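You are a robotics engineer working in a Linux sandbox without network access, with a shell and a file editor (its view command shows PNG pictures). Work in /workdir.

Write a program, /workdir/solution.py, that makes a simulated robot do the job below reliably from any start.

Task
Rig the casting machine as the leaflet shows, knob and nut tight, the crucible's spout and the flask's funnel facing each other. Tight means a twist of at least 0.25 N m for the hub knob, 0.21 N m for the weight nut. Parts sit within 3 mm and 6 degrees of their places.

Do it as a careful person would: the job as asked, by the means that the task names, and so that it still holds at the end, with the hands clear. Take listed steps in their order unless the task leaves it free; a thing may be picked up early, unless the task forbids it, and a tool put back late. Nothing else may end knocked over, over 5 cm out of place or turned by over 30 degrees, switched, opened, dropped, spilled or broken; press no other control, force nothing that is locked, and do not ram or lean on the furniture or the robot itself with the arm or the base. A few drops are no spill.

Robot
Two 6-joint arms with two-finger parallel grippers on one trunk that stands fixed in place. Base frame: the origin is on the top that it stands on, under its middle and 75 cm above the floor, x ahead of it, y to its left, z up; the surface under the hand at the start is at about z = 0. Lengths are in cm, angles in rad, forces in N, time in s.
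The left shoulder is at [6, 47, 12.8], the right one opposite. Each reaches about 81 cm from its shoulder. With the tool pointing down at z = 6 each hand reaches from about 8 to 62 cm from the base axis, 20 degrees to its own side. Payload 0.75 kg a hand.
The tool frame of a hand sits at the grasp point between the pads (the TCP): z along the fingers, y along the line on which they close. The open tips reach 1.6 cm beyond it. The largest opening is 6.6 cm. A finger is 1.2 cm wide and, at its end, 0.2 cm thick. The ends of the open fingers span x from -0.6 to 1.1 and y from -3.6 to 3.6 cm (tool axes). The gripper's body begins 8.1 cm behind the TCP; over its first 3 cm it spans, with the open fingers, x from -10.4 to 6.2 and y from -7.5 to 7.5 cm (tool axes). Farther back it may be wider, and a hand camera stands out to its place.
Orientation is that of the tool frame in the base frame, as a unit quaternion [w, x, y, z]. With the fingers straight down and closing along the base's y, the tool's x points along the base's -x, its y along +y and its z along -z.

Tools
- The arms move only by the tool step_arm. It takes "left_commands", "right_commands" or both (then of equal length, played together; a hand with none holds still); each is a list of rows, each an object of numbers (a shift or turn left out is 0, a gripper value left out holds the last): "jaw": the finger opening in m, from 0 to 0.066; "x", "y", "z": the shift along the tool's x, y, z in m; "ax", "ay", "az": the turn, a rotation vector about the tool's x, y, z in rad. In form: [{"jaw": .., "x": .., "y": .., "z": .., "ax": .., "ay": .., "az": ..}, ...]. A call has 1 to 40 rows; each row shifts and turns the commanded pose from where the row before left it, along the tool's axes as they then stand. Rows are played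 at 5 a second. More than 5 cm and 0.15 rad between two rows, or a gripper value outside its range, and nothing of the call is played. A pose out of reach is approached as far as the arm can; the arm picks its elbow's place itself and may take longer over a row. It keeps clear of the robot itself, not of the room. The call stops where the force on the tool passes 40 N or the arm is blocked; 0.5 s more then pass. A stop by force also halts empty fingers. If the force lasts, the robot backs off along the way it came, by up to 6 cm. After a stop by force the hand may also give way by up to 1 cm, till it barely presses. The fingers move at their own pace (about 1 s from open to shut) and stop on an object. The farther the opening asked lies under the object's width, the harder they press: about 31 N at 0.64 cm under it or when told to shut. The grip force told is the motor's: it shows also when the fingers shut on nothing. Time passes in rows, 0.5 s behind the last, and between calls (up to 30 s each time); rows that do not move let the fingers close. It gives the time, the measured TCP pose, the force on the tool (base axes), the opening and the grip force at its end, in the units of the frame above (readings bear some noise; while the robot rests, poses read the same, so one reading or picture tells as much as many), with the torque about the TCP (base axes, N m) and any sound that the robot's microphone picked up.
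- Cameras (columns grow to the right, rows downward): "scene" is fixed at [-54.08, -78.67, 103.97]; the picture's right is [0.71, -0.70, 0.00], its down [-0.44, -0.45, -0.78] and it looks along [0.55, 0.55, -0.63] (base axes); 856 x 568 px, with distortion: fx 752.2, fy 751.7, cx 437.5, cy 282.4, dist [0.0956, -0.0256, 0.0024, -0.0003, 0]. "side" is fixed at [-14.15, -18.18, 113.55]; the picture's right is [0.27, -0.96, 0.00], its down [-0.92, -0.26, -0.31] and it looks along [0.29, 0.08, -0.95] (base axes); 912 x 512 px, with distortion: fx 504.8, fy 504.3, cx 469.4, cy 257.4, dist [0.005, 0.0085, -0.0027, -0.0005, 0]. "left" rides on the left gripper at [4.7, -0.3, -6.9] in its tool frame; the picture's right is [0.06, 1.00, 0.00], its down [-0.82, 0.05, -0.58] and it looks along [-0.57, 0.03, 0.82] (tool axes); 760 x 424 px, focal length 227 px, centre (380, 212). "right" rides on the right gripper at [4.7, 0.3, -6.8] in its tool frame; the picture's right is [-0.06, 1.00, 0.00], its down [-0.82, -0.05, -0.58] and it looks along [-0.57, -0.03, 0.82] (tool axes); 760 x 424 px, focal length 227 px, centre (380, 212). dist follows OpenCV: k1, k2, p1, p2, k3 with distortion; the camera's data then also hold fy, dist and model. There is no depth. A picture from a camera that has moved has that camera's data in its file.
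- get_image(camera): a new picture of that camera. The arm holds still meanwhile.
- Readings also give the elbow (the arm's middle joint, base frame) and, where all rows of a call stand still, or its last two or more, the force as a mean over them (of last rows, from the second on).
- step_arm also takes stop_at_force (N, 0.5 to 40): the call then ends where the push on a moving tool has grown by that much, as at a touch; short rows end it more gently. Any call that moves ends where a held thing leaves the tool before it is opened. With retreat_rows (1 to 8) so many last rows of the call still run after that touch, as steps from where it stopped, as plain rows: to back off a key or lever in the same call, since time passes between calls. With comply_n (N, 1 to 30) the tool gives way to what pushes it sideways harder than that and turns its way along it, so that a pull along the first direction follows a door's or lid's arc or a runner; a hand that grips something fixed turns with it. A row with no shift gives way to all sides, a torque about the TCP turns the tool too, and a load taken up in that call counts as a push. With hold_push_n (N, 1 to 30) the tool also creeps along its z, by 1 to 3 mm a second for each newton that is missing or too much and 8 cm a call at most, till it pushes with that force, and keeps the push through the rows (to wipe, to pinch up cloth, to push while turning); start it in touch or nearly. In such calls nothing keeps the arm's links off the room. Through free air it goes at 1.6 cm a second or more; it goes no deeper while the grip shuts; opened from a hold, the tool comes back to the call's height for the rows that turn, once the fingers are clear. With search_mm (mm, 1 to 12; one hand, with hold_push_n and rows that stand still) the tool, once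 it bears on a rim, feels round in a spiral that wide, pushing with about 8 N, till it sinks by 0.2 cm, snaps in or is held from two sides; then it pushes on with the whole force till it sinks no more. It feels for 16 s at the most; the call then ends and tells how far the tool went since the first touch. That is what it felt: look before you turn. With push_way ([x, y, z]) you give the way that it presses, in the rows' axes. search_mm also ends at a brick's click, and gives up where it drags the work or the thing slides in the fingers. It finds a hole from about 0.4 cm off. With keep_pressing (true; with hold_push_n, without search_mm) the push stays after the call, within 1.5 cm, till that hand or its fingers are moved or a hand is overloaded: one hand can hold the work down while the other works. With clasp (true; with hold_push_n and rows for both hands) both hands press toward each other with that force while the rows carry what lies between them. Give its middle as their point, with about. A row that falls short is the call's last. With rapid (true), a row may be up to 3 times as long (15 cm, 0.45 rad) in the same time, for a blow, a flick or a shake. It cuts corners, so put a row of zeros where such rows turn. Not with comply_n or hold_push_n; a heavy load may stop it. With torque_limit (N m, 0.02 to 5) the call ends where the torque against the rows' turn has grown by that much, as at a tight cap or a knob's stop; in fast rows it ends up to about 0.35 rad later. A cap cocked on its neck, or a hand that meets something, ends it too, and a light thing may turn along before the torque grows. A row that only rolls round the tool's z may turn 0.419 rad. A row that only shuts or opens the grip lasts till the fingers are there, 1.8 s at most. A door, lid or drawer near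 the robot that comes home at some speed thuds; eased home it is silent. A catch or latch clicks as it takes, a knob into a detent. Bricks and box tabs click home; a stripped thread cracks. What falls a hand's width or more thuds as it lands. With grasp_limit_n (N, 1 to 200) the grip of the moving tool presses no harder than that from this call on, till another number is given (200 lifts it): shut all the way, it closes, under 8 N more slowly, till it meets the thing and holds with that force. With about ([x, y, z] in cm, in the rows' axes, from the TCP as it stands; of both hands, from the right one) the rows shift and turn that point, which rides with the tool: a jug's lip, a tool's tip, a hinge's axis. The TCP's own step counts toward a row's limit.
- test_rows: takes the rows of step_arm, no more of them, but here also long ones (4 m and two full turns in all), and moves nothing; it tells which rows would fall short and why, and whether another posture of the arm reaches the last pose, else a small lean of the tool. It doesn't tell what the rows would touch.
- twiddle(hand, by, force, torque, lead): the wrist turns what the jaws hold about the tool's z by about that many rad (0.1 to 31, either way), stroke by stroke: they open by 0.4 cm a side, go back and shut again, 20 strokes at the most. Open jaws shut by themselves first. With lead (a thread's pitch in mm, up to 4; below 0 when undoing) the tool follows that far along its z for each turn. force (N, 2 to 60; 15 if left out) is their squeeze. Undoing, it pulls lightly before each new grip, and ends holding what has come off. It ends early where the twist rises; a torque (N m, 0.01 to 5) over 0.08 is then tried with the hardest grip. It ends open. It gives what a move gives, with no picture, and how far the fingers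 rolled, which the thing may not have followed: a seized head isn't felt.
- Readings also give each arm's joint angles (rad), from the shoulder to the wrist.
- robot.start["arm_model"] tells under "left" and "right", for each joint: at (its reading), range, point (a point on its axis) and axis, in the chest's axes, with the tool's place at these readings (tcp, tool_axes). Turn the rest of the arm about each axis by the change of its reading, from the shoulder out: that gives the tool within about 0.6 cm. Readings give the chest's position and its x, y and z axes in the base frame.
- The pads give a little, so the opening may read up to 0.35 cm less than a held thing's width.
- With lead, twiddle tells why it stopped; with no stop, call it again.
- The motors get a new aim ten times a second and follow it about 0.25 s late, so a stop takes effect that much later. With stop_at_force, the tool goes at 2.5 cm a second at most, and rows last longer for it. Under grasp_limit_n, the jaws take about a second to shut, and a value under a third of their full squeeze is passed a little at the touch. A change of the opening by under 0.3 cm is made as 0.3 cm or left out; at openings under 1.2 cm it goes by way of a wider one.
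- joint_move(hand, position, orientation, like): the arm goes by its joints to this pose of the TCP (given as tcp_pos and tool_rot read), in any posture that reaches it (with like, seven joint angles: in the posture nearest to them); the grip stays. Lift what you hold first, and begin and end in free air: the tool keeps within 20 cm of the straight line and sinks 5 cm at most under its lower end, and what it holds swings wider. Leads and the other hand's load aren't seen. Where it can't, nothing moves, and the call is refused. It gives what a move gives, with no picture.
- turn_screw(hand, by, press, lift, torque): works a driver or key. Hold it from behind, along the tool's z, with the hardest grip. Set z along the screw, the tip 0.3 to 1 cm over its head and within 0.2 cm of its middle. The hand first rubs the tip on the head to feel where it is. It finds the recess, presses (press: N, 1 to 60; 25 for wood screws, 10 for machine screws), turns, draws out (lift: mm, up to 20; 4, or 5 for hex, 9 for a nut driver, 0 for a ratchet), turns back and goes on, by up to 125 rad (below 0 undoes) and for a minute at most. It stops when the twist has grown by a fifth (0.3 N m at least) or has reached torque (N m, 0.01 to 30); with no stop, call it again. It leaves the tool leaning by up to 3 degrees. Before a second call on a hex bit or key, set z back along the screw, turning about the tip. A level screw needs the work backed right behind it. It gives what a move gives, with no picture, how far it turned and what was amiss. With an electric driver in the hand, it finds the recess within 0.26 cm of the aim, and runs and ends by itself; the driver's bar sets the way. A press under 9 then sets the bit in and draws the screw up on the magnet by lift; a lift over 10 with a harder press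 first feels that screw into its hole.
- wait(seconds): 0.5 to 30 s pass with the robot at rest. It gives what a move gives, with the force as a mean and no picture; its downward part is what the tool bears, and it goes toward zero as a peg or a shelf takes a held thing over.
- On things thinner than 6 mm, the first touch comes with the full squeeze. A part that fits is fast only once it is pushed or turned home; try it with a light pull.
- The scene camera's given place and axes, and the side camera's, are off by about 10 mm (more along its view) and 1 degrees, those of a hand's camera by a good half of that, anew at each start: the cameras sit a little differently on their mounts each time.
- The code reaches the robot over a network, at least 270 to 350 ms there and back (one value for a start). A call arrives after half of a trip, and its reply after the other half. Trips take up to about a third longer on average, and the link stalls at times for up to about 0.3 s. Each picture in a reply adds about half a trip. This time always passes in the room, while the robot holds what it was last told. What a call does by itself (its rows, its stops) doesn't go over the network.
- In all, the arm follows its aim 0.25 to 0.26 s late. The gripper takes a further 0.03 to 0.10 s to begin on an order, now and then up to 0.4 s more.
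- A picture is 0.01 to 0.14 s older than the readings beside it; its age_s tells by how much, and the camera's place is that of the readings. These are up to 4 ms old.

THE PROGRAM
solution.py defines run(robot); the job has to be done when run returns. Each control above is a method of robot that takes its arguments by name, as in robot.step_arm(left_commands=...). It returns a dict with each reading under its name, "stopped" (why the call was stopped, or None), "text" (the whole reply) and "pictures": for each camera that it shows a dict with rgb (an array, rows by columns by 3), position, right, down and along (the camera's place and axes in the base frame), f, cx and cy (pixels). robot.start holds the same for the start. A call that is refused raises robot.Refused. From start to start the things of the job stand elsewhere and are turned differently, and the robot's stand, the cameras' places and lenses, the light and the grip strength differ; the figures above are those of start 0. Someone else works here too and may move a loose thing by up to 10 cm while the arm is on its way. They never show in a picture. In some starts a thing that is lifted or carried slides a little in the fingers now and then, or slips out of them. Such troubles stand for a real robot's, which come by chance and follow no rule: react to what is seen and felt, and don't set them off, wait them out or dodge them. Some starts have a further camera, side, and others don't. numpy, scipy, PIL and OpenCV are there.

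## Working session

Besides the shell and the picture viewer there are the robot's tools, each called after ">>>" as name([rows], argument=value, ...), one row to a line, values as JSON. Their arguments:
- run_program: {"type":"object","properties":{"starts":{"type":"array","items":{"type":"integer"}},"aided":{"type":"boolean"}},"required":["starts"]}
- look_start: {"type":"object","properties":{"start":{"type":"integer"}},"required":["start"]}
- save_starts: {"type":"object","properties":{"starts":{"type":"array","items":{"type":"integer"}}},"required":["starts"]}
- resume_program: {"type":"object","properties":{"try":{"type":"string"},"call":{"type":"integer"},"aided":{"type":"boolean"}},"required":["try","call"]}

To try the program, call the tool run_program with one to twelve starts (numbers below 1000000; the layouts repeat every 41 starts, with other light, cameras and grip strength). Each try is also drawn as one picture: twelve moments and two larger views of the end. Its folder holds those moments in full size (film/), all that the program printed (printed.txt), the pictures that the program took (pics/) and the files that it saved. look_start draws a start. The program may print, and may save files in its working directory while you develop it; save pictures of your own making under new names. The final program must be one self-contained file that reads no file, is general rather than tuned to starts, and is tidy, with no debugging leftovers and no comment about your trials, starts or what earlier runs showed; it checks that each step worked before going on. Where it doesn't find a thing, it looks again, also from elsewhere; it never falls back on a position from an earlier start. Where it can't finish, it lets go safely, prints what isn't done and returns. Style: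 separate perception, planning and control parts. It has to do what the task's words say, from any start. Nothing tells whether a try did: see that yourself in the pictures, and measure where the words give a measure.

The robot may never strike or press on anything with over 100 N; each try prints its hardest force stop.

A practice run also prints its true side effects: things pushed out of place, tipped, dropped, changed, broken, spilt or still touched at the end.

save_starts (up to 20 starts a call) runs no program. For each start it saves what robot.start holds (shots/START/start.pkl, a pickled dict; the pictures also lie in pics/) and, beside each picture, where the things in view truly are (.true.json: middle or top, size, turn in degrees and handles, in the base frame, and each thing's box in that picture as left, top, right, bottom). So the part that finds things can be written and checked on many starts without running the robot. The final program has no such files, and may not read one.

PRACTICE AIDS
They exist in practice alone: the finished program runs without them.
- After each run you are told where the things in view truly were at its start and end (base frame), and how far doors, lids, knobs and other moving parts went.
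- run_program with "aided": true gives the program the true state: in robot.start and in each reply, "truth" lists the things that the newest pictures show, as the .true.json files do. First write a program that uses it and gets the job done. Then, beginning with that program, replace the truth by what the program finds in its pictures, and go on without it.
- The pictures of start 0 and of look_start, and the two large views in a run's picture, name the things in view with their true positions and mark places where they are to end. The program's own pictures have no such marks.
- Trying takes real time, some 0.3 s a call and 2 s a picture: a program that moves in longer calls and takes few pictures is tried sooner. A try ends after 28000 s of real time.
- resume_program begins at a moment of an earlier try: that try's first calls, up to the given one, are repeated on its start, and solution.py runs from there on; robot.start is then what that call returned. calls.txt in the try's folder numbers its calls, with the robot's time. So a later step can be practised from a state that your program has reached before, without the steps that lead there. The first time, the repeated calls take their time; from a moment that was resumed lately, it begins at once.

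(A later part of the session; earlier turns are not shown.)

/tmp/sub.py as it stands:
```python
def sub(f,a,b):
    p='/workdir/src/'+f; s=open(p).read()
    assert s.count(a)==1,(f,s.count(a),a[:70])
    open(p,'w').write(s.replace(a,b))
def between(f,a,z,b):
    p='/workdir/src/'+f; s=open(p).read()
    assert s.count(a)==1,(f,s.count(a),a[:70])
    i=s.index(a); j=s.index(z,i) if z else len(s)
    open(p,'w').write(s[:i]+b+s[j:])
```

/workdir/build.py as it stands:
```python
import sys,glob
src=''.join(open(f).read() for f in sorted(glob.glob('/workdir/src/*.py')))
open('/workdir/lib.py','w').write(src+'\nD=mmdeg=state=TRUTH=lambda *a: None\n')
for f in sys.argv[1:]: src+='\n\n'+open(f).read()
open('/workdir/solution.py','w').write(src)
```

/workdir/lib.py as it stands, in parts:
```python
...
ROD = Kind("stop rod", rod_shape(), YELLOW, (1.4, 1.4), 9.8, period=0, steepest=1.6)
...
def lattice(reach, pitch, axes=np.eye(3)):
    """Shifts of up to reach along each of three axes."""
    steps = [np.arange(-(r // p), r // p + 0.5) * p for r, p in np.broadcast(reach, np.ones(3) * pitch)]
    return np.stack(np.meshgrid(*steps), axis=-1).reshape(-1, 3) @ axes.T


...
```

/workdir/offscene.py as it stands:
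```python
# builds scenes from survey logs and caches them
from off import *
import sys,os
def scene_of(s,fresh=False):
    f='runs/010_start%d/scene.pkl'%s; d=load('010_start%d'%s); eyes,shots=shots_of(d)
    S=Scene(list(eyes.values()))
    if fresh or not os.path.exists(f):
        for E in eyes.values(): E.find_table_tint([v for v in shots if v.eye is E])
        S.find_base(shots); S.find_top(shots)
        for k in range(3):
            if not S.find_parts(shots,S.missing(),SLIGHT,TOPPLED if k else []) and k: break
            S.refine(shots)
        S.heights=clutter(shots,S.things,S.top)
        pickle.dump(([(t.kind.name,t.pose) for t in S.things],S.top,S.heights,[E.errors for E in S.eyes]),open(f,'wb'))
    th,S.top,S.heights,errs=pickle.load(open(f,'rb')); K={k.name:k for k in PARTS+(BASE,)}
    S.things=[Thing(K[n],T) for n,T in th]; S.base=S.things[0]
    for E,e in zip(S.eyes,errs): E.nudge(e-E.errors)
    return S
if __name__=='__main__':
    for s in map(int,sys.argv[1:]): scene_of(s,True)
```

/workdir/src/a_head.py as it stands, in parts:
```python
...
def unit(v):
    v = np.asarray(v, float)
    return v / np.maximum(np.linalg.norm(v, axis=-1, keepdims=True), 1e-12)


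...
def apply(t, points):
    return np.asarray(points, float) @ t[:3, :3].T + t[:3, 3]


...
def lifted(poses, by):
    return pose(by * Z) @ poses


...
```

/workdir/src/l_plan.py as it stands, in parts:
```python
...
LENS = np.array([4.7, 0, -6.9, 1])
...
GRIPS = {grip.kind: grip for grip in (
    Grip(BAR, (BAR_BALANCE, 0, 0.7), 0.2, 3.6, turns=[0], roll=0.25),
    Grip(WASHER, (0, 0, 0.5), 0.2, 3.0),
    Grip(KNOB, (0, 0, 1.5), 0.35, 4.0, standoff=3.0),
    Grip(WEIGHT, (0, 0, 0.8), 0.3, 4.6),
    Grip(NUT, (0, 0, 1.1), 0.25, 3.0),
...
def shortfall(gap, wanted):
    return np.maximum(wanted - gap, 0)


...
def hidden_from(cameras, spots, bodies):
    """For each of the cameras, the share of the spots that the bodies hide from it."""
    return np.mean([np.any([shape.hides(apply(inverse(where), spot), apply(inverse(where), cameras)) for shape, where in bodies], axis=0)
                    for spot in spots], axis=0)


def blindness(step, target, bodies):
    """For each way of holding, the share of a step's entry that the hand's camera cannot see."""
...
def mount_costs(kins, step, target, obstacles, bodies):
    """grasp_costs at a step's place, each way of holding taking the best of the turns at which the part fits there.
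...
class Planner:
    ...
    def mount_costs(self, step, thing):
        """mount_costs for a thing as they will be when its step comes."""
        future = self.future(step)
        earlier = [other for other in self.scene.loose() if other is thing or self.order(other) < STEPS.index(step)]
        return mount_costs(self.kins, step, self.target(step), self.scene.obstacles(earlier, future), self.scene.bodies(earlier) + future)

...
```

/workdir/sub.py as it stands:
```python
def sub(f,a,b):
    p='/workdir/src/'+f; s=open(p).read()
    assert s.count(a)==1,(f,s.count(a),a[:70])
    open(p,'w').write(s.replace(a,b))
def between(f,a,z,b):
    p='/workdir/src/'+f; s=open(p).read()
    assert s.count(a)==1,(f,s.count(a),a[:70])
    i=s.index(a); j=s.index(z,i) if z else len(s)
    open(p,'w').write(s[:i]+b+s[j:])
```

```bash
cd /workdir; for s in 33 35 38 48 63; do echo "== $s"; grep -E -B4 -A3 "TROUBLE" runs/036_start$s/log.txt | grep -v route | cut -c1-215; done
```

```text
== 33
[745] at grasp [ 0.9  0.9  0.6  0.1 -0.  -0.4] gap 6.38/0 F [ 0.4 -0.2  1.1] Tz 0.05 j5 0.05
[746] closed gap 4.92/33 F [ 0.3 -0.   2.5] Tz 0.03 j5 0.05
[748]   held sup 0.75 n 304 [ 0.   0.  -0.7 -0.1  0.6  0. ] moved 0.67 n 303 [-0.6  0.1 -0.2 -0.1 -0.1  0.4]
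[749] TROUBLE the right arm was held up (stopped in row 11 (right hand): the held thing left the tool; the commanded pose is now the measured one) ['gap 6.56/0 F [ 0.1  0.  -1.5] Tz -0.04 j5 0.10', 'gap 0.62/0 F [-2
[753] lost flask
--
[1125]   machine 0.83 [(126, 0.73), (41, 0.81)] [-0.2 -0.3 -0.1 -0.1  0.   0.1] [ 0. -0.  0. -0. -0. -0.]
[1125] entered [-0.5 -1.4 -0.3  1.  -0.2 -0.1] gap 1.26/33 F [-0.5 -0.   2.1] Tz -0.04 j5 -2.70
[1127]   held sup 0.91 n 43 [-0. -0. -0.  0. -0.  0.] moved 0.92 n 54 [ 4.9  0.3  2.2 -0.1  3.2 -0.2]
[1127]   machine 0.82 [(125, 0.8), (49, 0.78)] [-0.   0.3 -0.   0.  -0.   0.1] [ 0. -0.  0. -0.  0. -0.]
[1127] TROUBLE the stop rod does not go onto its place ['gap 1.26/33 F [-1.3  3.8 -1.2] Tz -0.01 j5 -2.71', 'gap 6.56/0 F [ 0.6  0.3 -0.9] Tz -0.03 j5 0.03']
[1132]   held sup 0.91 n 43 [-0.  0. -0.  0.  0.  0.] moved 0.92 n 53 [ 4.5  0.6  2.1 -0.2  2.9 -0.2]
[1134]   press 0.40 behind 0.01 [-0.4  0.4 -3.9  0.1  0.   0.2] gap 1.26/33 F [ 0.2 -0.7  0.8] Tz -0.02 j5 2.09
== 35
[151]   press 2.00 behind 0.49 [ -0.7  -0.1 -15.1   0.   -0.2  -0.1] gap 3.71/33 F [1.3 0.3 4.7] Tz 0.09 j5 2.40
[152]   held sup 0.31 n 366 [ 0.1  0.3 -0.2  1.2  0.6  0.6] moved 0.80 n 355 [ 0.4 -0.3 -3.1  1.9  6.  -0.5]
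[152]   machine 0.75 [(162, 0.62)] [-0.2 -0.2 -0.1 -0.2 -0.1 -0.2] 
[152] lowered [-0.   0.9 16.5  5.7  1.9 -1. ] gap 3.71/33 F [1.3 0.3 4.7] Tz 0.09 j5 2.40
[152] TROUBLE the right arm does not reach that far ['gap 6.59/0 F [ 0.1 -0.6 -1.4] Tz 0.06 j5 0.10', 'gap 3.71/33 F [1.3 0.3 4.7] Tz 0.09 j5 2.40']
[156] ===== casting arm : casting arm cost 0.0 (1, 0, 12) 0.0 None [37.6  -3.07  7.82] tilt 0.11
[158]   loose casting arm sup 0.84 cov 0.99 n 334 [ 0.7 -0.5  0.3  0.2 -0.3 -0. ]
--
[448]   press 3.60 behind 0.23 [  0.4  -0.3 -33.7  -0.5  -0.3  -0.1] gap 4.54/33 F [-0.5 -0.4  3.6] Tz 0.05 j5 2.38
[449]   held sup 0.66 n 190 [-0.   0.  -0.2 -0.2 -0.4 -0. ] moved 0.67 n 190 [-0.  -0.  -0.3 -0.4 -0.5 -0. ]
[449]   machine 0.00 [] [ 0.  0. -0.  0. -0. -0.] [0. 0. 0. 0. 0. 0.]
[449]   machine 0.00 [] [ 0.  0. -0.  0. -0. -0.] [0. 0. 0. 0. 0. 0.]
[449] TROUBLE the machine does not show ['gap 4.54/33 F [-0.5 -0.4  3.6] Tz 0.05 j5 2.38', 'gap 6.59/0 F [ 0.  -0.1 -1.3] Tz 0.03 j5 0.07']
[455]   machine 0.75 [(327, 0.71), (164, 0.61)] [ 0.1 -0.3 -0.3  0.1 -0.1  0. ] [-0.1  0.  -0.   0.1  0.  -0.1]
[455]   mounted weight cov 1.00 [('0.77', 163, array([ 0.2, -0.2,  0.7, -1.3, -2.5, -0. ])), ('0.77', 165, array([ 0.1, -0.2,  0.9, -1.1, -2.5,  0. ])), ('0.75', 163, array([ 0.3, -0.2,  0.5, -1.3, -2.6, -0. ])), ('
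--
[728] at grasp [-1.1 -0.1 -1.1  0.  -0.   0.2] gap 6.44/0 F [ 0.1 -0.2  1. ] Tz 0.03 j5 0.19
[729] closed gap 5.18/33 F [ 0.1 -0.8  3.1] Tz 0.06 j5 0.19
[731]   held sup 0.75 n 432 [-0.2 -0.1  0.2  0.3 -0.1 -0.2] moved 0.75 n 432 [-0.2 -0.1  0.2  0.3 -0.1 -0.2]
[732] TROUBLE the right arm was held up (stopped in row 6 (right hand): the held thing left the tool; the commanded pose is now the measured one) ['gap 6.59/0 F [ 0.4 -0.6 -0.3] Tz 0.02 j5 0.02', 'gap 0.94/0 F [ 0.1
[736] lost cradle
== 38
[625] at grasp [-1.4 -0.9  1.1 -0.1  0.1  0.2] gap 6.01/0 F [0.4 0.5 0.9] Tz 0.02 j5 0.95
[626] closed gap 4.75/33 F [ 0.8 -0.   2.8] Tz -0.04 j5 0.95
[628]   held sup 0.61 n 436 [ 0.5  0.1 -0.6 -0.4 -0.8 -0.6] moved 0.61 n 436 [ 0.5  0.1 -0.7 -0.4 -0.8 -0.6]
[629] TROUBLE the right arm was held up (stopped in row 7 (right hand): the held thing left the tool; the commanded pose is now the measured one) ['gap 6.58/0 F [ 0.   0.3 -1.4] Tz -0.03 j5 0.03', 'gap 0.88/0 F [ 0.
[633] lost carriage
--
[653] at grasp [-0.5  0.4  0.  -0.2 -0.3 -0.3] gap 5.98/0 F [0.1 0.9 0.8] Tz -0.03 j5 1.29
[654] closed gap 4.75/32 F [ 1.  -0.2  3.4] Tz -0.06 j5 1.29
[656]   held sup 0.64 n 438 [-0.5  0.2 -0.2 -0.8 -1.  -0.3] moved 0.64 n 438 [-0.5  0.2 -0.2 -0.8 -1.1 -0.3]
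[657] TROUBLE the left arm was held up (stopped in row 12 (left hand): the held thing left the tool; the commanded pose is now the measured one) ['gap 0.00/23 F [-1.4  3.6 -0.5] Tz 0.03 j5 1.77', 'gap 6.60/0 F [-0.8
[661] lost carriage
--
[763] at grasp [-0.6  0.6  1.   0.   0.1  0.1] gap 6.44/0 F [0.1 0.4 1.2] Tz 0.00 j5 -0.30
[764] closed gap 5.17/33 F [-0.6  0.1  4.5] Tz -0.03 j5 -0.30
[766]   held sup 0.69 n 455 [-0.4 -0.1 -0.9  0.4 -0.5  0.1] moved 0.69 n 455 [-0.4 -0.1 -0.9  0.4 -0.5  0.1]
[767] TROUBLE the right arm was held up (stopped in row 9 (right hand): the held thing left the tool; the commanded pose is now the measured one) ['gap 6.60/0 F [-0.2 -0.2 -1.2] Tz 0.05 j5 0.01', 'gap 0.61/0 F [-1.2
[771] lost cradle
== 48
[174]   wobble 0.48 [ 0.7 -0.3 -2.2  2.2 -0.   0.4] gap 3.56/33 F [ -6.4 -10.9   0.3] Tz 0.17 j5 2.47
[175]   wobble 0.56 [ 0.3 -0.6 -2.9 -1.3  2.4  0.5] gap 3.56/33 F [ -9.1 -12.1   0.8] Tz 0.19 j5 2.44
[176]   held sup 0.35 n 298 [-0.1  0.1 -0.4  1.   0.7  0. ] moved 0.76 n 293 [-0.3 -0.  -2.7 -0.5  4.8  0. ]
[176]   machine 0.78 [(128, 0.54)] [ 0.4  0.2 -0.1  0.1 -0.  -0. ] 
[176] TROUBLE the right arm does not reach that far ['gap 6.56/0 F [-0.7 -0.3 -1.1] Tz 0.00 j5 0.04', 'gap 3.56/33 F [ -9.1 -12.1   0.8] Tz 0.19 j5 2.44']
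[179] ===== casting arm : casting arm cost 0.0 (1, 0, 12) 0.0 None [37.33 -3.05  7.8 ] tilt 0.06
[181]   loose casting arm sup 0.82 cov 0.99 n 341 [-0.3  0.6  0.3  3.1  0.4  0. ]
== 63
[500] placed weight [ 0.3  0.1  1.  -3.6 -0.1  0. ] ('truth', [32.7, 18.0, 10.9], 23.0, 0)
[500] ===== weight nut : weight nut cost 1.0 (0, 0, 2) 2.6179938779914944 None [25.09 46.69  0.18] tilt 0.02
[502]   loose weight nut sup 0.76 cov 0.97 n 125 [ 2.   1.3  0.   4.5 -8.  -0.1]
[502] TROUBLE the left arm does not reach that far ['gap 4.22/0 F [0.4 0.2 0.7] Tz -0.01 j5 0.64', 'gap 6.38/0 F [-0.2  0.  -1.5] Tz -0.02 j5 0.09']
[503] ===== weight nut : weight nut cost 6.8 (0, 2, 0) None [27.5 49.   0. ] [25.29 46.82  0.18] tilt 0.17
[505]   loose weight nut sup 0.91 cov 0.95 n 104 [ 0.4 -0.1  0.9 -0.2 -1.9 -0.2]
```

```bash
cd /workdir; for f in runs/03[0-46]_start*/log.txt; do awk -v f=$f '/=====/{k=$0} /left the tool/{split(k,a,":"); split(a[2],b,"cost"); match($0,/(left|right) arm/); printf "%s %s %s | ", b[1], substr($0,RSTART,1), $1; n++} END{if(n) print f}' $f; done | sed 's/runs\///; s/\/log.txt//'; ls -d runs/03[0-46]_start* | wc -l
```

```text
 flask  r [45] |  flask  r [64] | 030_start12
 flask  r [81] |  cradle  r [749] |  cradle  r [772] | 030_start14
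 carriage  r [604] |  carriage  r [625] |  cradle  r [689] | 030_start3
 carriage  r [635] | 030_start9
 weight  l [311] |  weight nut  l [700] | 031_start17
 hub knob  l [208] |  weight  l [352] | 031_start18
 weight  l [452] | 031_start6
 weight  l [314] |  flask  r [748] | 031_start9
 casting arm  l [81] |  washer  l [164] |  hub knob  l [245] |  hub knob  l [274] |  cradle  r [795] |  flask  r [885] | 032_start16
 hub knob  l [189] | 032_start17
 weight nut  l [64] |  casting arm  l [128] |  washer  l [218] |  weight nut  l [613] | 032_start21
 cradle  r [690] | 032_start6
 weight nut  l [517] | 033_start24
 washer  r [98] |  weight  l [353] | 033_start27
 flask  r [700] | 034_start27
 carriage  r [1235] |  stop rod  l [1497] | 034_start33
 weight  l [295] | 034_start36
 flask  r [749] | 036_start33
 cradle  r [732] | 036_start35
 carriage  r [629] |  carriage  l [657] |  cradle  r [767] | 036_start38
48
```

```bash
cd /workdir; for s in 33 35 37 38 39 48 50 63; do echo "== $s"; grep -E "twist" runs/036_start$s/log.txt | grep -E "torque|j5" | awk '{print}' | grep -n "torque" | sed 's/F \[.*\] Tz/Tz/; s/stopped in row/r/; s/([a-z ]*hand)//; s/the commanded.*one//' | cut -c1-190; done
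```

```text
== 33
8:[314] twist gap 3.86/33 Tz -0.24 j5 -1.79 r 8 : the torque grew by the amount asked;  [  -3.1    6.1    0.9   -0.2    0.2 -105.3]
9:[321] twist gap 3.82/33 Tz -0.05 j5 -1.73 r 11 : the torque grew by the amount asked;  [-0.9 -1.1  0.4 -0.1  0.1 18.6]
17:[619] twist gap 2.68/33 Tz -0.13 j5 -1.22 r 34 : the torque grew by the amount asked;  [ 1.3 -3.7  0.3 -0.2  0.8 81.6]
19:[633] twist gap 2.78/33 Tz 0.09 j5 -0.92 r 5 : the torque grew by the amount asked;  [ 2.7 -1.7 -0.2 -0.1  0.2 28.8]
== 35
8:[375] twist gap 3.60/30 Tz -0.14 j5 -1.90 r 7 : the torque grew by the amount asked;  [ -3.2   4.8   1.4  -0.5   0.1 -99.1]
9:[382] twist gap 3.60/29 Tz -0.11 j5 -1.68 r 12 : the torque grew by the amount asked;  [ 0.6 -0.9  0.1 -0.4 -0.3 16.6]
17:[667] twist gap 2.70/33 Tz -0.14 j5 0.20 r 22 : the torque grew by the amount asked;  [  5.7  -3.1   0.8   0.8  -0.4 163.3]
18:[674] twist gap 2.88/33 Tz -0.04 j5 0.35 r 14 : the torque grew by the amount asked;  [ 0.5  0.5  0.3 -0.1  0.  13.9]
== 37
8:[338] twist gap 3.71/31 Tz -0.15 j5 0.80 r 30 : the torque grew by the amount asked;  [  1.5   2.3   0.1   0.4   0.4 106.1]
9:[345] twist gap 3.78/33 Tz -0.05 j5 0.51 r 9 : the torque grew by the amount asked;  [-0.7  0.6  0.2  0.  -0.1 22.2]
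17:[692] twist gap 2.90/33 Tz -0.12 j5 -0.47 r 27 : the torque grew by the amount asked;  [  2.7  -4.8   0.3   0.2   0.3 124.9]
18:[699] twist gap 2.69/32 Tz -0.11 j5 -0.41 r 17 : the torque grew by the amount asked;  [ 0.8 -0.8 -0.1 -0.3 -0.   8.7]
== 38
8:[324] twist gap 3.83/33 Tz -0.16 j5 1.71 r 9 : the torque grew by the amount asked;  [   6.     2.5    1.2   -0.2    0.1 -110. ]
9:[331] twist gap 3.83/33 Tz -0.11 j5 1.80 r 8 : the torque grew by the amount asked;  [-0.6  0.5  0.1  0.3  0.4 23.1]
17:[608] twist gap 2.69/33 Tz -0.21 j5 -0.24 r 26 : the torque grew by the amount asked;  [  6.3  -3.7   0.7   0.1   0.7 137.9]
18:[615] twist gap 2.89/33 Tz 0.03 j5 -0.08 r 13 : the torque grew by the amount asked;  [ 0.9  0.3  0.1 -0.1  0.1 15.3]
== 39
8:[339] twist gap 3.81/32 Tz -0.15 j5 -0.40 r 27 : the torque grew by the amount asked;  [  3.4  -3.    0.4   0.7  -0.2 128.7]
9:[346] twist gap 3.69/33 Tz -0.06 j5 -0.11 r 9 : the torque grew by the amount asked;  [ 1.1  0.4 -0.1 -0.   0.1 22.2]
17:[630] twist gap 2.85/33 Tz -0.09 j5 0.35 r 21 : the torque grew by the amount asked;  [  5.8  -0.8   1.    0.2  -0.4 171.4]
18:[637] twist gap 2.70/33 Tz 0.09 j5 0.26 r 21 : the torque grew by the amount asked;  [-0.5  0.2 -0.8 -0.2  0.1  0.8]
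== 48
8:[379] twist gap 3.60/33 Tz -0.16 j5 -1.88 r 8 : the torque grew by the amount asked;  [  -1.8    2.4    1.2   -0.3   -0.1 -100.2]
9:[386] twist gap 3.60/32 Tz -0.08 j5 -1.68 r 12 : the torque grew by the amount asked;  [ 0.6 -0.6 -0.  -0.6 -0.1 16.4]
17:[687] twist gap 2.70/33 Tz -0.17 j5 -0.63 r 29 : the torque grew by the amount asked;  [  3.6  -3.4   0.8  -0.3  -0.5 115.1]
18:[694] twist gap 2.88/33 Tz -0.08 j5 -0.45 r 12 : the torque grew by the amount asked;  [ 1.1  0.1  0.1 -0.   0.1 16.4]
== 50
8:[303] twist gap 3.83/32 Tz -0.14 j5 -1.21 r 13 : the torque grew by the amount asked;  [  -1.     4.     1.2   -0.1    0.1 -138.6]
9:[310] twist gap 3.64/32 Tz 0.04 j5 -1.62 r 4 : the torque grew by the amount asked;  [-1.5 -1.5  0.1  0.  -0.  29.4]
17:[612] twist gap 2.70/33 Tz -0.17 j5 0.36 r 20 : the torque grew by the amount asked;  [ -1.3   0.4   1.    0.7   0.2 172.5]
19:[626] twist gap 2.81/33 Tz 0.00 j5 0.65 r 5 : the torque grew by the amount asked;  [ 0.9  1.4  0.  -0.   0.4 27.7]
== 63
8:[303] twist gap 3.57/23 Tz -0.16 j5 -0.48 r 28 : the torque grew by the amount asked;  [  2.8  -3.9   0.3   0.7  -0.6 123.7]
9:[310] twist gap 3.88/23 Tz 0.04 j5 -0.19 r 9 : the torque grew by the amount asked;  [ 1.2  0.3  0.1 -0.   0.1 22.3]
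17:[620] twist gap 2.85/23 Tz -0.07 j5 1.50 r 11 : the torque grew by the amount asked;  [   7.3    1.4    0.9   -0.3    0.6 -121.7]
18:[627] twist gap 2.70/23 Tz 0.06 j5 1.40 r 21 : the torque grew by the amount asked;  [-1.5 -1.3 -0.1 -0.2  0.1 -0.1]
```

```bash
cd /workdir; grep -n "===== stop rod" runs/036_start33/log.txt; awk '/===== stop rod/{f=1} f' runs/036_start33/log.txt | grep -v -E "steer|press|route" | cut -c1-190 | head -70
```

```text
873:[884] ===== stop rod : stop rod cost 2.9 (0, 4, 5) 2.6179938779914944 None [46.   26.44  0.98] tilt 0.00
1152:[1140] ===== stop rod : stop rod cost 0.8 (1, 0, 0) 1.0471975511965976 None [22.36  3.78 -0.04] tilt 0.01
[884] ===== stop rod : stop rod cost 2.9 (0, 4, 5) 2.6179938779914944 None [46.   26.44  0.98] tilt 0.00
[887]   loose stop rod sup 0.73 cov 1.00 n 72 [-0.5 -0.6  0.3 -0.3 -0.  -0. ]
[889]   loose stop rod sup 0.66 cov 1.00 n 57 [ 0.3  0.5  0.4  0.1  0.1 -0. ]
[890] at grasp [ 0.1  0.2 -0.5 -0.2  0.4 -0.1] gap 2.56/0 F [ 0.6 -0.1  1. ] Tz 0.00 j5 1.38
[891] closed gap 1.26/33 F [1.1 0.3 2.6] Tz -0.04 j5 1.37
[893]   held sup 0.86 n 43 [-0.3  0.  -0.1 -0.   0.1 -0. ] moved 0.84 n 53 [ 5.3  0.4  2.6 -0.3  3.8 -0. ]
[896]   held sup 0.90 n 43 [-0. -0.  0. -0.  0. -0.] moved 0.91 n 51 [ 4.9 -0.1  2.4  0.1  3.2  0. ]
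[896]   machine 0.83 [(141, 0.72), (75, 0.76)] [ 0.1 -0.4  0.8 -0.  -0.  -0. ] [ 0. -0.  0. -0.  0. -0.]
[898]   held sup 0.93 n 43 [-0. -0. -0.  0. -0.  0.] moved 0.93 n 43 [ 0. -0. -0.  0.  0.  0.]
[898]   machine 0.84 [(129, 0.81), (53, 0.85)] [-0.1  0.2  0.3 -0.2 -0.   0.1] [ 0. -0.  0. -0. -0. -0.]
[898] hover [-0.1  0.9 -5.  -0.1 -0.1  0. ] gap 1.26/33 F [ 0.6 -1.   0.6] Tz 0.00 j5 -2.71
[900]   held sup 0.92 n 43 [-0. -0. -0. -0. -0. -0.] moved 0.93 n 51 [ 5.  -0.   2.2  0.   3.2 -0. ]
[900]   machine 0.81 [(125, 0.81), (49, 0.77)] [ 0.  -0.2 -0.2 -0.1  0.  -0.1] [ 0. -0.  0. -0. -0. -0.]
[900] hover [ 1.   1.  -0.9 -0.   0.  -0. ] gap 1.26/33 F [ 0.6 -0.9  0.5] Tz -0.01 j5 -2.70
[923] touched [-0.6 -1.3 -0.2  0.8 -0.3 -0.2] gap 1.26/33 F [ 0.2 -0.7  3.3] Tz -0.02 j5 -2.70
[929]   held sup 0.93 n 43 [-0.1 -0.  -0.   0.   0.1  0. ] moved 0.80 n 40 [-14.6   0.4   3.   -0.1  -6.9  -0.2]
[929]   machine 0.78 [(123, 0.76), (41, 0.71)] [-0.1  0.3 -0.2 -0.   0.   0. ] [ 0. -0.  0. -0.  0. -0.]
[929] entered [-0.4 -2.  -0.3  0.3 -0.3 -0.1] gap 1.26/33 F [ 0.3 -2.   5.2] Tz -0.03 j5 -2.70
[931]   held sup 0.93 n 43 [-0. -0.  0. -0.  0. -0.] moved 0.71 n 56 [-16.2   0.6   3.3  -0.2  -7.9  -0.3]
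[931]   machine 0.80 [(119, 0.79), (60, 0.73)] [-0.2 -0.2  0.1  0.   0.   0.1] [-0. -0. -0. -0.  0.  0.]
[933]   held sup 0.91 n 43 [-0. -0.  0.  0.  0.  0.] moved 0.73 n 34 [-0.7 -0.  11.1  0.   2.4  0. ]
[933]   machine 0.83 [(132, 0.81), (50, 0.85)] [-0.1  0.1  0.3 -0.  -0.   0. ] [ 0. -0.  0. -0. -0. -0.]
[933] hover [ 0.4 -1.3 -2.6 -0.1 -0.3 -0. ] gap 1.26/33 F [-0.6  1.4 -0.1] Tz -0.04 j5 -2.71
[976] touched [ 0.6 -2.1 -0.5  0.2 -0.  -0.1] gap 1.26/33 F [ 0.  -0.1  3. ] Tz -0.01 j5 -2.70
[979]   held sup 0.90 n 43 [-0.  0. -0.  0.  0.  0.] moved 0.80 n 39 [-14.4   0.5   2.9  -0.2  -7.   -0.2]
[979]   machine 0.83 [(128, 0.77), (44, 0.81)] [ 0.3 -0.  -0.2  0.1 -0.  -0.1] [ 0. -0.  0. -0. -0. -0.]
[979] entered [ 1.3 -1.8 -0.5  0.1 -0.1 -0.2] gap 1.26/33 F [ 0.6 -2.   4.9] Tz 0.03 j5 -2.71
[981]   held sup 0.91 n 43 [-0. -0.  0.  0. -0.  0.] moved 0.80 n 39 [-14.4   0.5   3.   -0.2  -7.   -0.2]
[981]   machine 0.82 [(126, 0.76), (57, 0.72)] [-0.2  0.1 -0.3  0.  -0.   0. ] [ 0. -0.  0. -0. -0. -0.]
[983]   held sup 0.89 n 43 [-0. -0.  0. -0. -0.  0.] moved 0.79 n 40 [-14.4   0.4   2.9  -0.2  -7.   -0.2]
[983]   machine 0.81 [(134, 0.71), (61, 0.6)] [ 0.3 -0.1  0.4  0.  -0.   0. ] [ 0. -0.  0. -0.  0. -0.]
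[983] hover [ -2.1  -0.5 -10.2   0.3   0.2  -0. ] gap 1.26/33 F [ 0.2 -0.4  0.6] Tz -0.03 j5 -2.71
[985]   held sup 0.90 n 43 [-0. -0.  0.  0.  0.  0.] moved 0.74 n 34 [-0.4 -0.  11.1  0.   2.5  0. ]
[985]   machine 0.81 [(126, 0.79), (46, 0.79)] [ 0.1 -0.2 -0.2 -0.1 -0.   0.1] [ 0. -0.  0. -0. -0. -0.]
[985] hover [ 1.9  0.5  0.1  0.1 -0.2  0. ] gap 1.26/34 F [ 0.4 -0.7  0.6] Tz -0.01 j5 -2.70
[1029] touched [-0.  -0.8 -0.7  0.4 -0.4 -0.2] gap 1.26/33 F [ 1.1 -3.   5. ] Tz 0.01 j5 -2.70
[1033]   held sup 0.90 n 43 [-0.  -0.  -0.1 -0.   0.  -0. ] moved 0.90 n 54 [ 4.6  0.1  1.8 -0.   3.  -0.1]
[1033]   machine 0.81 [(129, 0.79), (41, 0.77)] [-0.1  0.2 -0.1 -0.   0.  -0.1] [ 0. -0.  0. -0. -0. -0.]
[1033] entered [ 0.  -0.4 -0.7  0.5 -0.3 -0.2] gap 1.26/33 F [-0.2  0.2  4. ] Tz 0.02 j5 -2.70
[1035]   held sup 0.89 n 43 [-0.  -0.  -0.1  0.  -0.   0. ] moved 0.77 n 39 [ 0.2 -0.1 10.3  0.1  2.6  0.1]
[1035]   machine 0.81 [(132, 0.71), (52, 0.71)] [-0.3  0.  -0.1  0.   0.   0.1] [ 0. -0.  0. -0. -0. -0.]
[1037]   held sup 0.88 n 43 [-0. -0. -0.  0. -0.  0.] moved 0.78 n 43 [-14.2   0.6   1.8  -0.2  -7.3  -0.3]
[1037]   machine 0.83 [(129, 0.73), (62, 0.69)] [ 0.1 -0.1  0.6  0.1  0.   0. ] [ 0. -0.  0. -0.  0. -0.]
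[1037] hover [-2.2  0.5 -9.   0.4  0.2 -0. ] gap 1.26/34 F [ 0.4 -0.3  0.6] Tz 0.01 j5 -2.71
[1039]   held sup 0.89 n 43 [-0. -0. -0.  0. -0.  0.] moved 0.90 n 54 [ 4.7  0.5  2.2 -0.2  3.  -0.2]
[1039]   machine 0.84 [(133, 0.79), (47, 0.8)] [ 0.3  0.1 -0.2 -0.  -0.1 -0. ] [ 0. -0.  0. -0. -0. -0.]
[1039] hover [ 0.1 -1.3 -0.  -0.3  0.  -0. ] gap 1.26/33 F [ 0.2 -0.   0.4] Tz 0.00 j5 -2.70
[1058] touched [ 0.3 -1.3 -0.4  0.3 -0.6 -0.1] gap 1.26/33 F [-0.3 -0.6  3.6] Tz 0.01 j5 -2.69
[1068]   held sup 0.94 n 43 [-0.   0.  -0.1  0.  -0.   0. ] moved 0.94 n 53 [ 4.7  0.5  2.  -0.2  3.  -0.2]
[1068]   machine 0.81 [(123, 0.78), (45, 0.78)] [ 0.   0.3 -0.2  0.1  0.   0. ] [ 0. -0.  0. -0. -0. -0.]
[1068] entered [ 1.6 -4.4 -0.6  0.  -0.9 -0.3] gap 1.26/33 F [-0.6  0.1  6.2] Tz -0.01 j5 -2.69
[1070]   held sup 0.91 n 43 [-0. -0. -0.  0. -0.  0.] moved 0.92 n 54 [ 4.9  0.2  2.1 -0.1  3.1 -0.1]
[1070]   machine 0.81 [(122, 0.56), (51, 0.62)] [-0.5 -0.3 -0.2  0.   0.1  0.1] [ 0. -0.  0. -0. -0.  0.]
[1072]   held sup 0.89 n 43 [-0. -0. -0.  0. -0.  0.] moved 0.77 n 39 [ 0.3  0.4 10.6 -0.2  2.7 -0.2]
[1072]   machine 0.85 [(128, 0.8), (63, 0.84)] [-0.1 -0.1  0.5 -0.   0.  -0. ] [ 0. -0.  0. -0.  0. -0.]
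[1072] hover [-1.6  0.8 -9.9  0.4  0.2 -0. ] gap 1.26/33 F [-0.1  0.5  0.1] Tz -0.02 j5 -2.70
[1074]   held sup 0.91 n 43 [-0. -0. -0.  0. -0.  0.] moved 0.92 n 53 [ 4.6  0.5  2.  -0.2  3.  -0.2]
[1074]   machine 0.84 [(139, 0.71), (40, 0.74)] [ 0.4  0.2 -0.2 -0.1 -0.  -0.1] [ 0. -0.  0. -0. -0. -0.]
[1074] hover [ 0.6 -3.6  3.9 -0.8 -0.3 -0. ] gap 1.26/33 F [-0.8  2.3 -0.6] Tz 0.00 j5 -2.70
[1076]   held sup 0.88 n 43 [-0. -0. -0.  0. -0.  0.] moved 0.77 n 42 [-14.2   0.6   2.1  -0.2  -7.1  -0.3]
[1076]   machine 0.80 [(123, 0.81), (50, 0.75)] [-0.   0.1 -0.  -0.  -0.   0. ] [ 0. -0.  0. -0.  0. -0.]
[1076] hover [ 1.6  1.8 -2.3 -0.1  0.1  0. ] gap 1.26/33 F [-0.5  1.7 -0.2] Tz -0.01 j5 -2.70
[1121] touched [ 0.5 -0.6 -0.5  1.2 -0.5 -0.1] gap 1.26/33 F [ 0.8 -2.   3.6] Tz -0.01 j5 -2.70
[1125]   held sup 0.94 n 43 [-0. -0. -0.  0. -0.  0.] moved 0.94 n 52 [ 4.6  0.1  2.1 -0.   2.9 -0. ]
[1125]   machine 0.83 [(126, 0.73), (41, 0.81)] [-0.2 -0.3 -0.1 -0.1  0.   0.1] [ 0. -0.  0. -0. -0. -0.]
[1125] entered [-0.5 -1.4 -0.3  1.  -0.2 -0.1] gap 1.26/33 F [-0.5 -0.   2.1] Tz -0.04 j5 -2.70
[1127]   held sup 0.91 n 43 [-0. -0. -0.  0. -0.  0.] moved 0.92 n 54 [ 4.9  0.3  2.2 -0.1  3.2 -0.2]
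[1127]   machine 0.82 [(125, 0.8), (49, 0.78)] [-0.   0.3 -0.   0.  -0.   0.1] [ 0. -0.  0. -0.  0. -0.]
[1127] TROUBLE the stop rod does not go onto its place ['gap 1.26/33 F [-1.3  3.8 -1.2] Tz -0.01 j5 -2.71', 'gap 6.56/0 F [ 0.6  0.3 -0.9] Tz -0.03 j5 0.03']
[1132]   held sup 0.91 n 43 [-0.  0. -0.  0.  0.  0.] moved 0.92 n 53 [ 4.5  0.6  2.1 -0.2  2.9 -0.2]
```

```bash
cd /workdir; for f in runs/03[0-46]_start*/log.txt; do awk -v f=$f '/=====/{if(k) printf "%s e%d n%s | ", k, n, m; k=""; n=0} /===== stop rod : stop rod/{match($0,/\([0-9], [0-9]+/); k=substr($0,RSTART+1,RLENGTH-1)} /entered/{n++} /held sup/{m=$6} END{if(k) printf "%s e%d n%s", k, n, m; print ""}' $f; done | sort | uniq -c | sort -k3,3n
```

```text
      1 0, 0 e1 n76 | 
      1 0, 0 e1 n82
      1 0, 0 e1 n85
      1 0, 0 e1 n92
      1 0, 0 e1 n94
      1 0, 0 e1 n96
      1 0, 0 e1 n98
      2 0, 0 e1 n75
      2 0, 0 e1 n80
      2 0, 0 e1 n93
      9 
      1 0, 1 e1 n102
      1 0, 1 e1 n111
      1 0, 1 e1 n112
      1 0, 1 e1 n115
      1 0, 1 e1 n121
      1 0, 1 e1 n98
      1 0, 2 e1 n54
      1 0, 2 e1 n66
      1 0, 2 e1 n69
      3 0, 2 e1 n70
      1 0, 3 e1 n115
      1 0, 3 e1 n122
      1 0, 3 e1 n131
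      1 0, 3 e1 n132
      1 0, 3 e1 n139
      2 0, 3 e1 n125
      1 0, 4 e0 n33 | 
      1 0, 4 e1 n43
      1 0, 4 e5 n43 | 1, 0 e1 n95
      2 0, 4 e1 n33
      2 0, 4 e1 n41
```

```bash
cd /workdir; cat > /tmp/e.py <<'E'
from sub import *
between('l_plan.py','def blindness(','def mount_costs(','''def blindness(step, target, bodies):
    """For each way of holding, the share of a step's entry that the hand's camera cannot see; the stop rod's own head may hide it."""
    grip, hover = GRIPS[step.kind], lifted(target, step.entry + 0.6)
    tools = hover @ grip.poses
    lenses = (tools @ LENS)[..., :3]
    hidden = hidden_from(lenses.reshape(-1, 3), hover[:3, 3] + lattice((0.7, 0.7, 0), 0.7), bodies).reshape(lenses.shape[:2])
    sight = unit(hover[:3, 3] - lenses)
    if step.kind is ROD:
        hidden += 5 * shortfall(np.linalg.norm(sight - unit(apply(hover, grip.at) - lenses), axis=-1), 0.2)
    return np.where(np.sum(sight * tools[..., :3, 0], axis=-1) > 0.03, 2.0, hidden)


''')
E
./py /tmp/e.py; python3 build.py x_dev.py; cat src/a_head.py src/b2_kinematics.py
```

```text
"""Rigs the centrifugal casting machine as its leaflet shows.

Lengths are in cm, angles in rad unless a name says otherwise; a pose is a 4 x 4 matrix.
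"""
import collections
import contextlib
import copy
import functools
import itertools

import cv2
import numpy as np
from scipy.spatial import ConvexHull, cKDTree
from scipy.spatial.transform import Rotation

cv2.setNumThreads(1)


# ======================================================================================
# Geometry
# ======================================================================================

X, Y, Z = np.eye(3)
FINGERS_DOWN = np.diag([-1.0, 1.0, -1.0])


def unit(v):
    v = np.asarray(v, float)
    return v / np.maximum(np.linalg.norm(v, axis=-1, keepdims=True), 1e-12)


def wrap(angle):
    return (angle + np.pi) % (2 * np.pi) - np.pi


def turn(rotvec):
    return cv2.Rodrigues(np.asarray(rotvec, float))[0]


def rotvec_of(matrix):
    return Rotation.from_matrix(matrix[:3, :3]).as_rotvec()


def pose(position=(0, 0, 0), rotation=None):
    out = np.eye(4)
    out[:3, 3] = position
    if rotation is not None:
        out[:3, :3] = rotation
    return out


def inverse(t):
    return pose(-t[:3, :3].T @ t[:3, 3], t[:3, :3].T)


def apply(t, points):
    return np.asarray(points, float) @ t[:3, :3].T + t[:3, 3]


def shifted(t, shift):
    return pose(t[:3, 3] + shift, t[:3, :3])


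def lifted(poses, by):
    return pose(by * Z) @ poses


def backed(tools, by):
    """Tool poses drawn back along their own axes."""
    return tools @ pose(-by * Z)


def nudged(t, change):
    """A pose shifted, and turned about its own origin, by six numbers in the outer axes."""
    return pose(t[:3, 3] + change[:3], turn(change[3:]) @ t[:3, :3])


def carried(lever):
    """The matrix that turns a body's nudge into the nudge of a point at the lever's end."""
    return np.block([[np.eye(3), np.cross(np.eye(3), lever).T], [np.zeros((3, 3)), np.eye(3)]])


def difference(a, b):
    return np.r_[a[:3, 3] - b[:3, 3], rotvec_of(a[:3, :3] @ b[:3, :3].T)]


def swing(a, b):
    """The least rotation that takes direction a to direction b, as a rotation vector."""
    axis = np.cross(unit(a), unit(b))
    angle = np.arctan2(np.linalg.norm(axis), unit(a) @ unit(b))
    if np.linalg.norm(axis) < 1e-9:
        axis = np.cross(a, X if abs(unit(a)[0]) < 0.9 else Y)
    return unit(axis) * angle


def angle_between(a, b):
    return float(np.linalg.norm(swing(a, b)))


def heading(v):
    return float(np.arctan2(v[1], v[0]))


def tilt(t):
    return angle_between(t[:3, 2], Z)


def tool_pose(position, yaw, lean=(0, 0, 0)):
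    """Fingers down, turned by yaw about the vertical and then leaned by a rotation vector."""
    return pose(position, turn(lean) @ turn(yaw * Z) @ FINGERS_DOWN)


def yaw_and_lean(tool):
    lean = swing(-Z, tool[:3, 2])
    return heading(turn(-lean) @ -tool[:3, 0]), lean


class Kinematics:
    """One arm's chain of six turning joints, from the model that the robot gives."""

    JOINTS = [0, 1, 3, 4, 5, 6]
    STRETCH, FOLD, SWING, BEND, ROLL = 59.6, 17.0, (-1.0, 1.333), (0.3, 2.12), 2.93

    def __init__(self, start, side):
        model = start["arm_model"][side]
        chest = pose(start["chest position"], np.array(start["chest axes"]).T)
        self.rest = np.array(model["at"])[self.JOINTS]
        self.points = apply(chest, np.array(model["point"])[self.JOINTS])
        self.axes = unit(np.array(model["axis"])[self.JOINTS] @ chest[:3, :3].T)
        self.tool = chest @ pose(model["tcp"], Rotation.from_matrix(np.array(model["tool_axes"]).T).as_matrix())
        self.shoulder = self.points[1]
        self.upper, self.fore, self.hand = np.linalg.norm(np.diff([*self.points[[1, 2, 4]], self.tool[:3, 3]], axis=0), axis=1)

    def corrected(self, errors):
        """This chain with six offsets of its joints, a shift and a lean of its foot, and a misplaced tool."""
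        foot = nudged(pose(self.shoulder), np.r_[errors[6:11], 0]) @ pose(-self.shoulder)
        true = copy.copy(self)
        true.rest, true.points, true.axes = self.rest - errors[:6], apply(foot, self.points), self.axes @ foot[:3, :3].T
        true.tool = foot @ self.tool @ nudged(np.eye(4), errors[11:])
        true.shoulder = true.points[1]
        return true

    def forward(self, q):
        """The tool's pose and the Jacobian at joint angles q."""
        t = np.eye(4)
        axes, points = [], []
        for axis, point, change in zip(self.axes, self.points, q - self.rest):
            axes.append(t[:3, :3] @ axis)
            points.append(apply(t, point))
            r = turn(axis * change)
            t = t @ pose(point - r @ point, r)
        t = t @ self.tool
        return t, np.vstack([np.cross(axes, t[:3, 3] - np.array(points)).T, np.array(axes).T])

    def solve(self, goal, q):
        """Joint angles for a tool pose, starting from the nearby posture q."""
        q = np.array(q, float)
        for _ in range(25):
            t, jacobian = self.forward(q)
            error = np.r_[goal[:3, 3] - t[:3, 3], rotvec_of(goal[:3, :3] @ t[:3, :3].T)]
            if np.abs(error).max() < 1e-5:
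                break
            q += np.clip(np.linalg.solve(jacobian.T @ jacobian + 1e-6 * np.eye(6), jacobian.T @ error), -0.2, 0.2)
        return q

    def wrist(self, tools):
        return tools[..., :3, 3] - self.hand * tools[..., :3, 2]

    def bearing(self, tool):
        return heading(self.wrist(tool) - self.shoulder)

    @property
    def fences(self):
        """The normals of the two upright planes through the shoulder past which the arm would meet the robot's body."""
        inward = unit(np.cross(self.axes[0], self.points[4] - self.shoulder))
        return np.array([way * turn(self.axes[0] * (limit - self.rest[0])) @ inward for way, limit in zip((1, -1), self.SWING)])

    def wrist_angles(self, tools):
        """How far the hand is bent from the forearm, and how far it is rolled, for an array of poses."""
        to = self.wrist(tools) - self.shoulder
        span, out = np.linalg.norm(to, axis=-1), np.hypot(to[..., 0], to[..., 1])
        cosine = (span ** 2 + self.fore ** 2 - self.upper ** 2) / (2 * span * self.fore)
        slope = np.arctan2(out, to[..., 2]) + np.arccos(np.clip(cosine, -1, 1))
        forearm = unit(to * [1, 1, 0]) * np.sin(slope)[..., None] + Z * np.cos(slope)[..., None]
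        x, y, z = np.moveaxis(np.einsum("...i,...ij->...j", forearm, tools[..., :3, :3]), -1, 0)
        return np.arccos(np.clip(z, -1, 1)), np.arctan2(-y, -x)

    def leeway(self, tools):
        """How far each pose lies inside the arm's reach; a tenth of a radian at the wrist counts as 1 cm."""
        to, (bend, roll) = self.wrist(tools) - self.shoulder, self.wrist_angles(tools)
        return np.min([self.STRETCH - np.linalg.norm(to, axis=-1), np.hypot(to[..., 0], to[..., 1]) - self.FOLD,
                       (to @ self.fences.T).min(axis=-1), 10 * (bend - self.BEND[0]), 10 * (self.BEND[1] - bend),
                       10 * (self.ROLL - abs(roll))], axis=0)

    def roll(self, tool):
        """How far the tool is turned about the vertical from the arm's own plane."""
        wrist_roll = self.wrist_angles(tool)[1]
        return wrist_roll + wrap(yaw_and_lean(tool)[0] - self.bearing(tool) - wrist_roll)

    def path(self, start, goal, step, step_angle):
        """Poses along the straight line, with the wrist rolling the way that its range allows."""
        lean0, lean1 = yaw_and_lean(start)[1], yaw_and_lean(goal)[1]
        roll0, roll1 = self.roll(start), self.roll(goal)
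        swept = abs(roll1 - roll0 + wrap(self.bearing(goal) - self.bearing(start))) + np.linalg.norm(lean1 - lean0)
        count = int(max(1, np.ceil(np.linalg.norm(goal[:3, 3] - start[:3, 3]) / step), np.ceil(swept / step_angle)))
        poses = []
        for s in np.arange(1, count + 1) / count:
            position, lean = (1 - s) * start[:3, 3] + s * goal[:3, 3], (1 - s) * lean0 + s * lean1
            bearing = self.bearing(tool_pose(position, 0, lean))
            poses.append(tool_pose(position, bearing + (1 - s) * roll0 + s * roll1, lean))
        return poses
```

```bash
cd /workdir; cat src/b1_shape.py; cat offplan.py; ./py offplan.py 0 22 29 2>&1 | tail -45 | cut -c1-150
```

```text
class Shape:
    """A rigid body: convex solids with hollows, and the edges that a camera may see of it."""

    SIDES = 24

    def __init__(self, spacing=0.1):
        self.spacing = spacing
        self.solids, self.hulls, self.cones = [], [], []
        self.points, self.tangents = np.zeros((0, 3)), np.zeros((0, 3))

    def line(self, a, b):
        a, b = np.array(a, float), np.array(b, float)
        count = max(2, int(round(np.linalg.norm(b - a) / self.spacing)))
        self.add_edge(a + np.outer((np.arange(count) + 0.5) / count, b - a), np.tile(unit(b - a), (count, 1)))

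    def loop(self, corners):
        for a, b in zip(corners, np.roll(corners, -1, axis=0)):
            self.line(a, b)

    def box_edges(self, near, far):
        self.loop(near)
        self.loop(far)
        for a, b in zip(near, far):
            self.line(a, b)

    def circle(self, radius, z, frame=np.eye(4)):
        count = max(16, int(2 * np.pi * radius / self.spacing))
        a = np.arange(count) * 2 * np.pi / count
        self.add_edge(apply(frame, np.c_[radius * np.cos(a), radius * np.sin(a), np.full(count, z)]),
                      np.c_[-np.sin(a), np.cos(a), np.zeros(count)] @ frame[:3, :3].T)

    def add_edge(self, points, tangents):
        self.points, self.tangents = np.vstack([self.points, points]), np.vstack([self.tangents, tangents])

    def turned(self, profile, frame=np.eye(4), outer=False):
        """The corners of a polyhedron that stands for a turned profile of (radius, z)."""
        a = np.arange(self.SIDES) * 2 * np.pi / self.SIDES
        grow = 1 / np.cos(np.pi / self.SIDES) if outer else 1
        return apply(frame, np.vstack([np.c_[grow * r * np.cos(a), grow * r * np.sin(a), np.full(a.size, z)]
                                       for r, z in profile]))

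    def lathe(self, profile, frame=np.eye(4), rims=(), limbs=(), hollows=()):
        """A turned solid; rims and limbs number the profile's corners and sides that show as edges."""
        self.solid(self.turned(profile, frame), hollows)
        for i in rims:
            self.circle(*profile[i], frame)
        self.cones += [(frame, profile[i], profile[i + 1]) for i in limbs]

    def bore(self, radius, z0, z1, frame=np.eye(4)):
        return self.turned([(radius, z0 - 0.01), (radius, z1 + 0.01)], frame, outer=True)

    def block(self, low, high, hollows=()):
        """A box; gives its bottom corners and its top corners."""
        foot = np.array([[low[0], low[1]], [high[0], low[1]], [high[0], high[1]], [low[0], high[1]]], float)
        bottom, top = np.c_[foot, np.full(4, low[2])], np.c_[foot, np.full(4, high[2])]
        self.solid(np.vstack([bottom, top]), hollows)
        return bottom, top

    def solid(self, corners, hollows=()):
        middle = (corners.min(axis=0) + corners.max(axis=0)) / 2
        radius = np.linalg.norm(corners - middle, axis=1).max()
        self.solids.append((middle, radius, self.faces(corners), [self.faces(h) for h in hollows]))
        self.hulls.append(corners)

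    @staticmethod
    def faces(corners):
        return np.unique(ConvexHull(corners).equations.round(5), axis=0).astype(np.float32)

    def ball(self):
        """The middle and the radius of a ball around the whole body."""
        corners = np.vstack(self.hulls + [self.points])
        middle = (corners.min(axis=0) + corners.max(axis=0)) / 2
        return middle, np.linalg.norm(corners - middle, axis=1).max()

    def skin(self):
        """Points all over the outside of the solids, about 0.4 cm apart."""
        points = []
        for corners in self.hulls:
            for a, b, c in corners[ConvexHull(corners).simplices]:
                count = int(max(np.linalg.norm(b - a), np.linalg.norm(c - a), np.linalg.norm(c - b)) / 0.3) + 1
                u, v = np.array(np.triu_indices(count + 1)) / count
                points.append(a + np.outer(u, b - a) + np.outer(1 - v, c - a))
        points = np.vstack(points)
        return points[np.unique(np.round(points / 0.4), axis=0, return_index=True)[1]]

    def clearance(self, poses, points):
        """For each of an array of poses, how far the body stays from the points and from the table."""
        gaps = np.full(len(poses), 5.0)
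        for (middle, radius, faces, _), corners in zip(self.solids, self.hulls):
            gaps = np.minimum(gaps, (poses[:, 2, :3] @ corners.T).min(axis=1) + poses[:, 2, 3])
            for i, near in enumerate(points.query_ball_point(poses[:, :3, :3] @ middle + poses[:, :3, 3], radius + 2)):
                if near:
                    local = (points.data[near] - poses[i, :3, 3]) @ poses[i, :3, :3]
                    gaps[i] = min(gaps[i], (local @ faces[:, :3].T + faces[:, 3]).max(axis=1).min())
        return gaps

    def lowest(self, rotation):
        """The height of the lowest point over the origin when the body is so turned."""
        return min((corners @ rotation[2]).min() for corners in self.hulls)

    def edges(self, eye):
        """Points on the edges and on the limbs as seen from eye, with their directions."""
        points, tangents = [self.points], [self.tangents]
        for frame, (r0, z0), (r1, z1) in self.cones:
            e = apply(inverse(frame), eye)
            ratio = (r0 + (r1 - r0) * (e[2] - z0) / (z1 - z0)) / max(np.hypot(e[0], e[1]), 1e-6)
            if abs(ratio) < 1:
                count = max(2, int(abs(z1 - z0) / self.spacing))
                for a in heading(e) + np.array([-1, 1]) * np.arccos(ratio):
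                    p, q = apply(frame, [[r * np.cos(a), r * np.sin(a), z] for r, z in ((r0, z0), (r1, z1))])
                    points.append(p + np.outer((np.arange(count) + 0.5) / count, q - p))
                    tangents.append(np.tile(unit(q - p), (count, 1)))
        return np.vstack(points), np.vstack(tangents)

    def hides(self, eye, points, least=0.04):
        """Which of the points this body hides from eye (all in the body's own frame)."""
        rays = (points - eye).astype(np.float32)
        length = np.linalg.norm(rays, axis=1)
        hidden = np.zeros(len(points), bool)
        for middle, radius, faces, hollows in self.solids:
            to = middle - eye
            along = np.clip(rays @ to / length, 0, length)
            near = np.flatnonzero(~hidden & (to @ to - 2 * along * (rays @ to) / length + along ** 2 < radius ** 2))
            if near.size:
                enter, leave = self.span(faces, eye, rays[near], 0.0, 1.0)
                inside = np.maximum(leave - enter, 0)
                for hollow in hollows:
                    a, b = self.span(hollow, eye, rays[near], enter, leave)
                    inside -= np.maximum(b - a, 0)
                hidden[near] = inside * length[near] > least
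        return hidden

    @staticmethod
    def span(faces, eye, rays, enter, leave):
        rate = rays @ faces[:, :3].T
        rate[np.abs(rate) < 1e-9] = 1e-9
        at = -(faces[:, :3] @ eye.astype(np.float32) + faces[:, 3]) / rate
        return (np.maximum(np.where(rate < 0, at, -np.inf).max(axis=1), enter),
                np.minimum(np.where(rate > 0, at, np.inf).min(axis=1), leave))
# planner on cached survey scenes: plays the whole plan
from offscene import *
def play(S,s):
    P=Planner(S); out=[]; t0=time.time()
    for st in STEPS:
        for k in range(7):
            m=P.choose(st)
            out.append('%s%s%.0f%s'%(m.thing.kind.name.split()[-1][:4],'>' if m.spot is not None else ' ',min(m.cost,999),'' if m.way[0]==0 else '(%.0f,%.0f)'%(np.degrees(PITCHES[m.way[0]]),np.degrees(ROLLS[m.way[0]]))))
            if m.spot is None or m.cost>200: break
            m.thing.pose=m.spot
        m.thing.pose=P.target(st,m.angle or 0); S.mounted[st]=m.thing
    print(s,' '.join(out),'%.0fs'%(time.time()-t0),flush=True)
if __name__=='__main__':
    for s in map(int,sys.argv[1:]): play(scene_of(s),s)
0 arm 1 wash 2 knob 4 weig 0 weig 1 weig 3(28,0) nut 3 carr 4 crad>16(44,0) crad 0 flas 1 cruc 2(-15,0) rod 1 5s
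22 crad>4 arm 3(15,0) wash 8(44,0) knob 0 weig 0 weig 1 weig 4(-15,0) nut 1 carr 3 crad 0 flas>9(0,7) flas 0 cruc 0 rod 1 7s
29 flas>4(-15,0) arm 1 wash 6(37,0) knob 0 weig 1 weig 4(15,0) weig 8 nut 1 carr 1 crad>9(-28,-7) crad 0 flas 0 cruc>4 cruc 0 rod 1 5s
```

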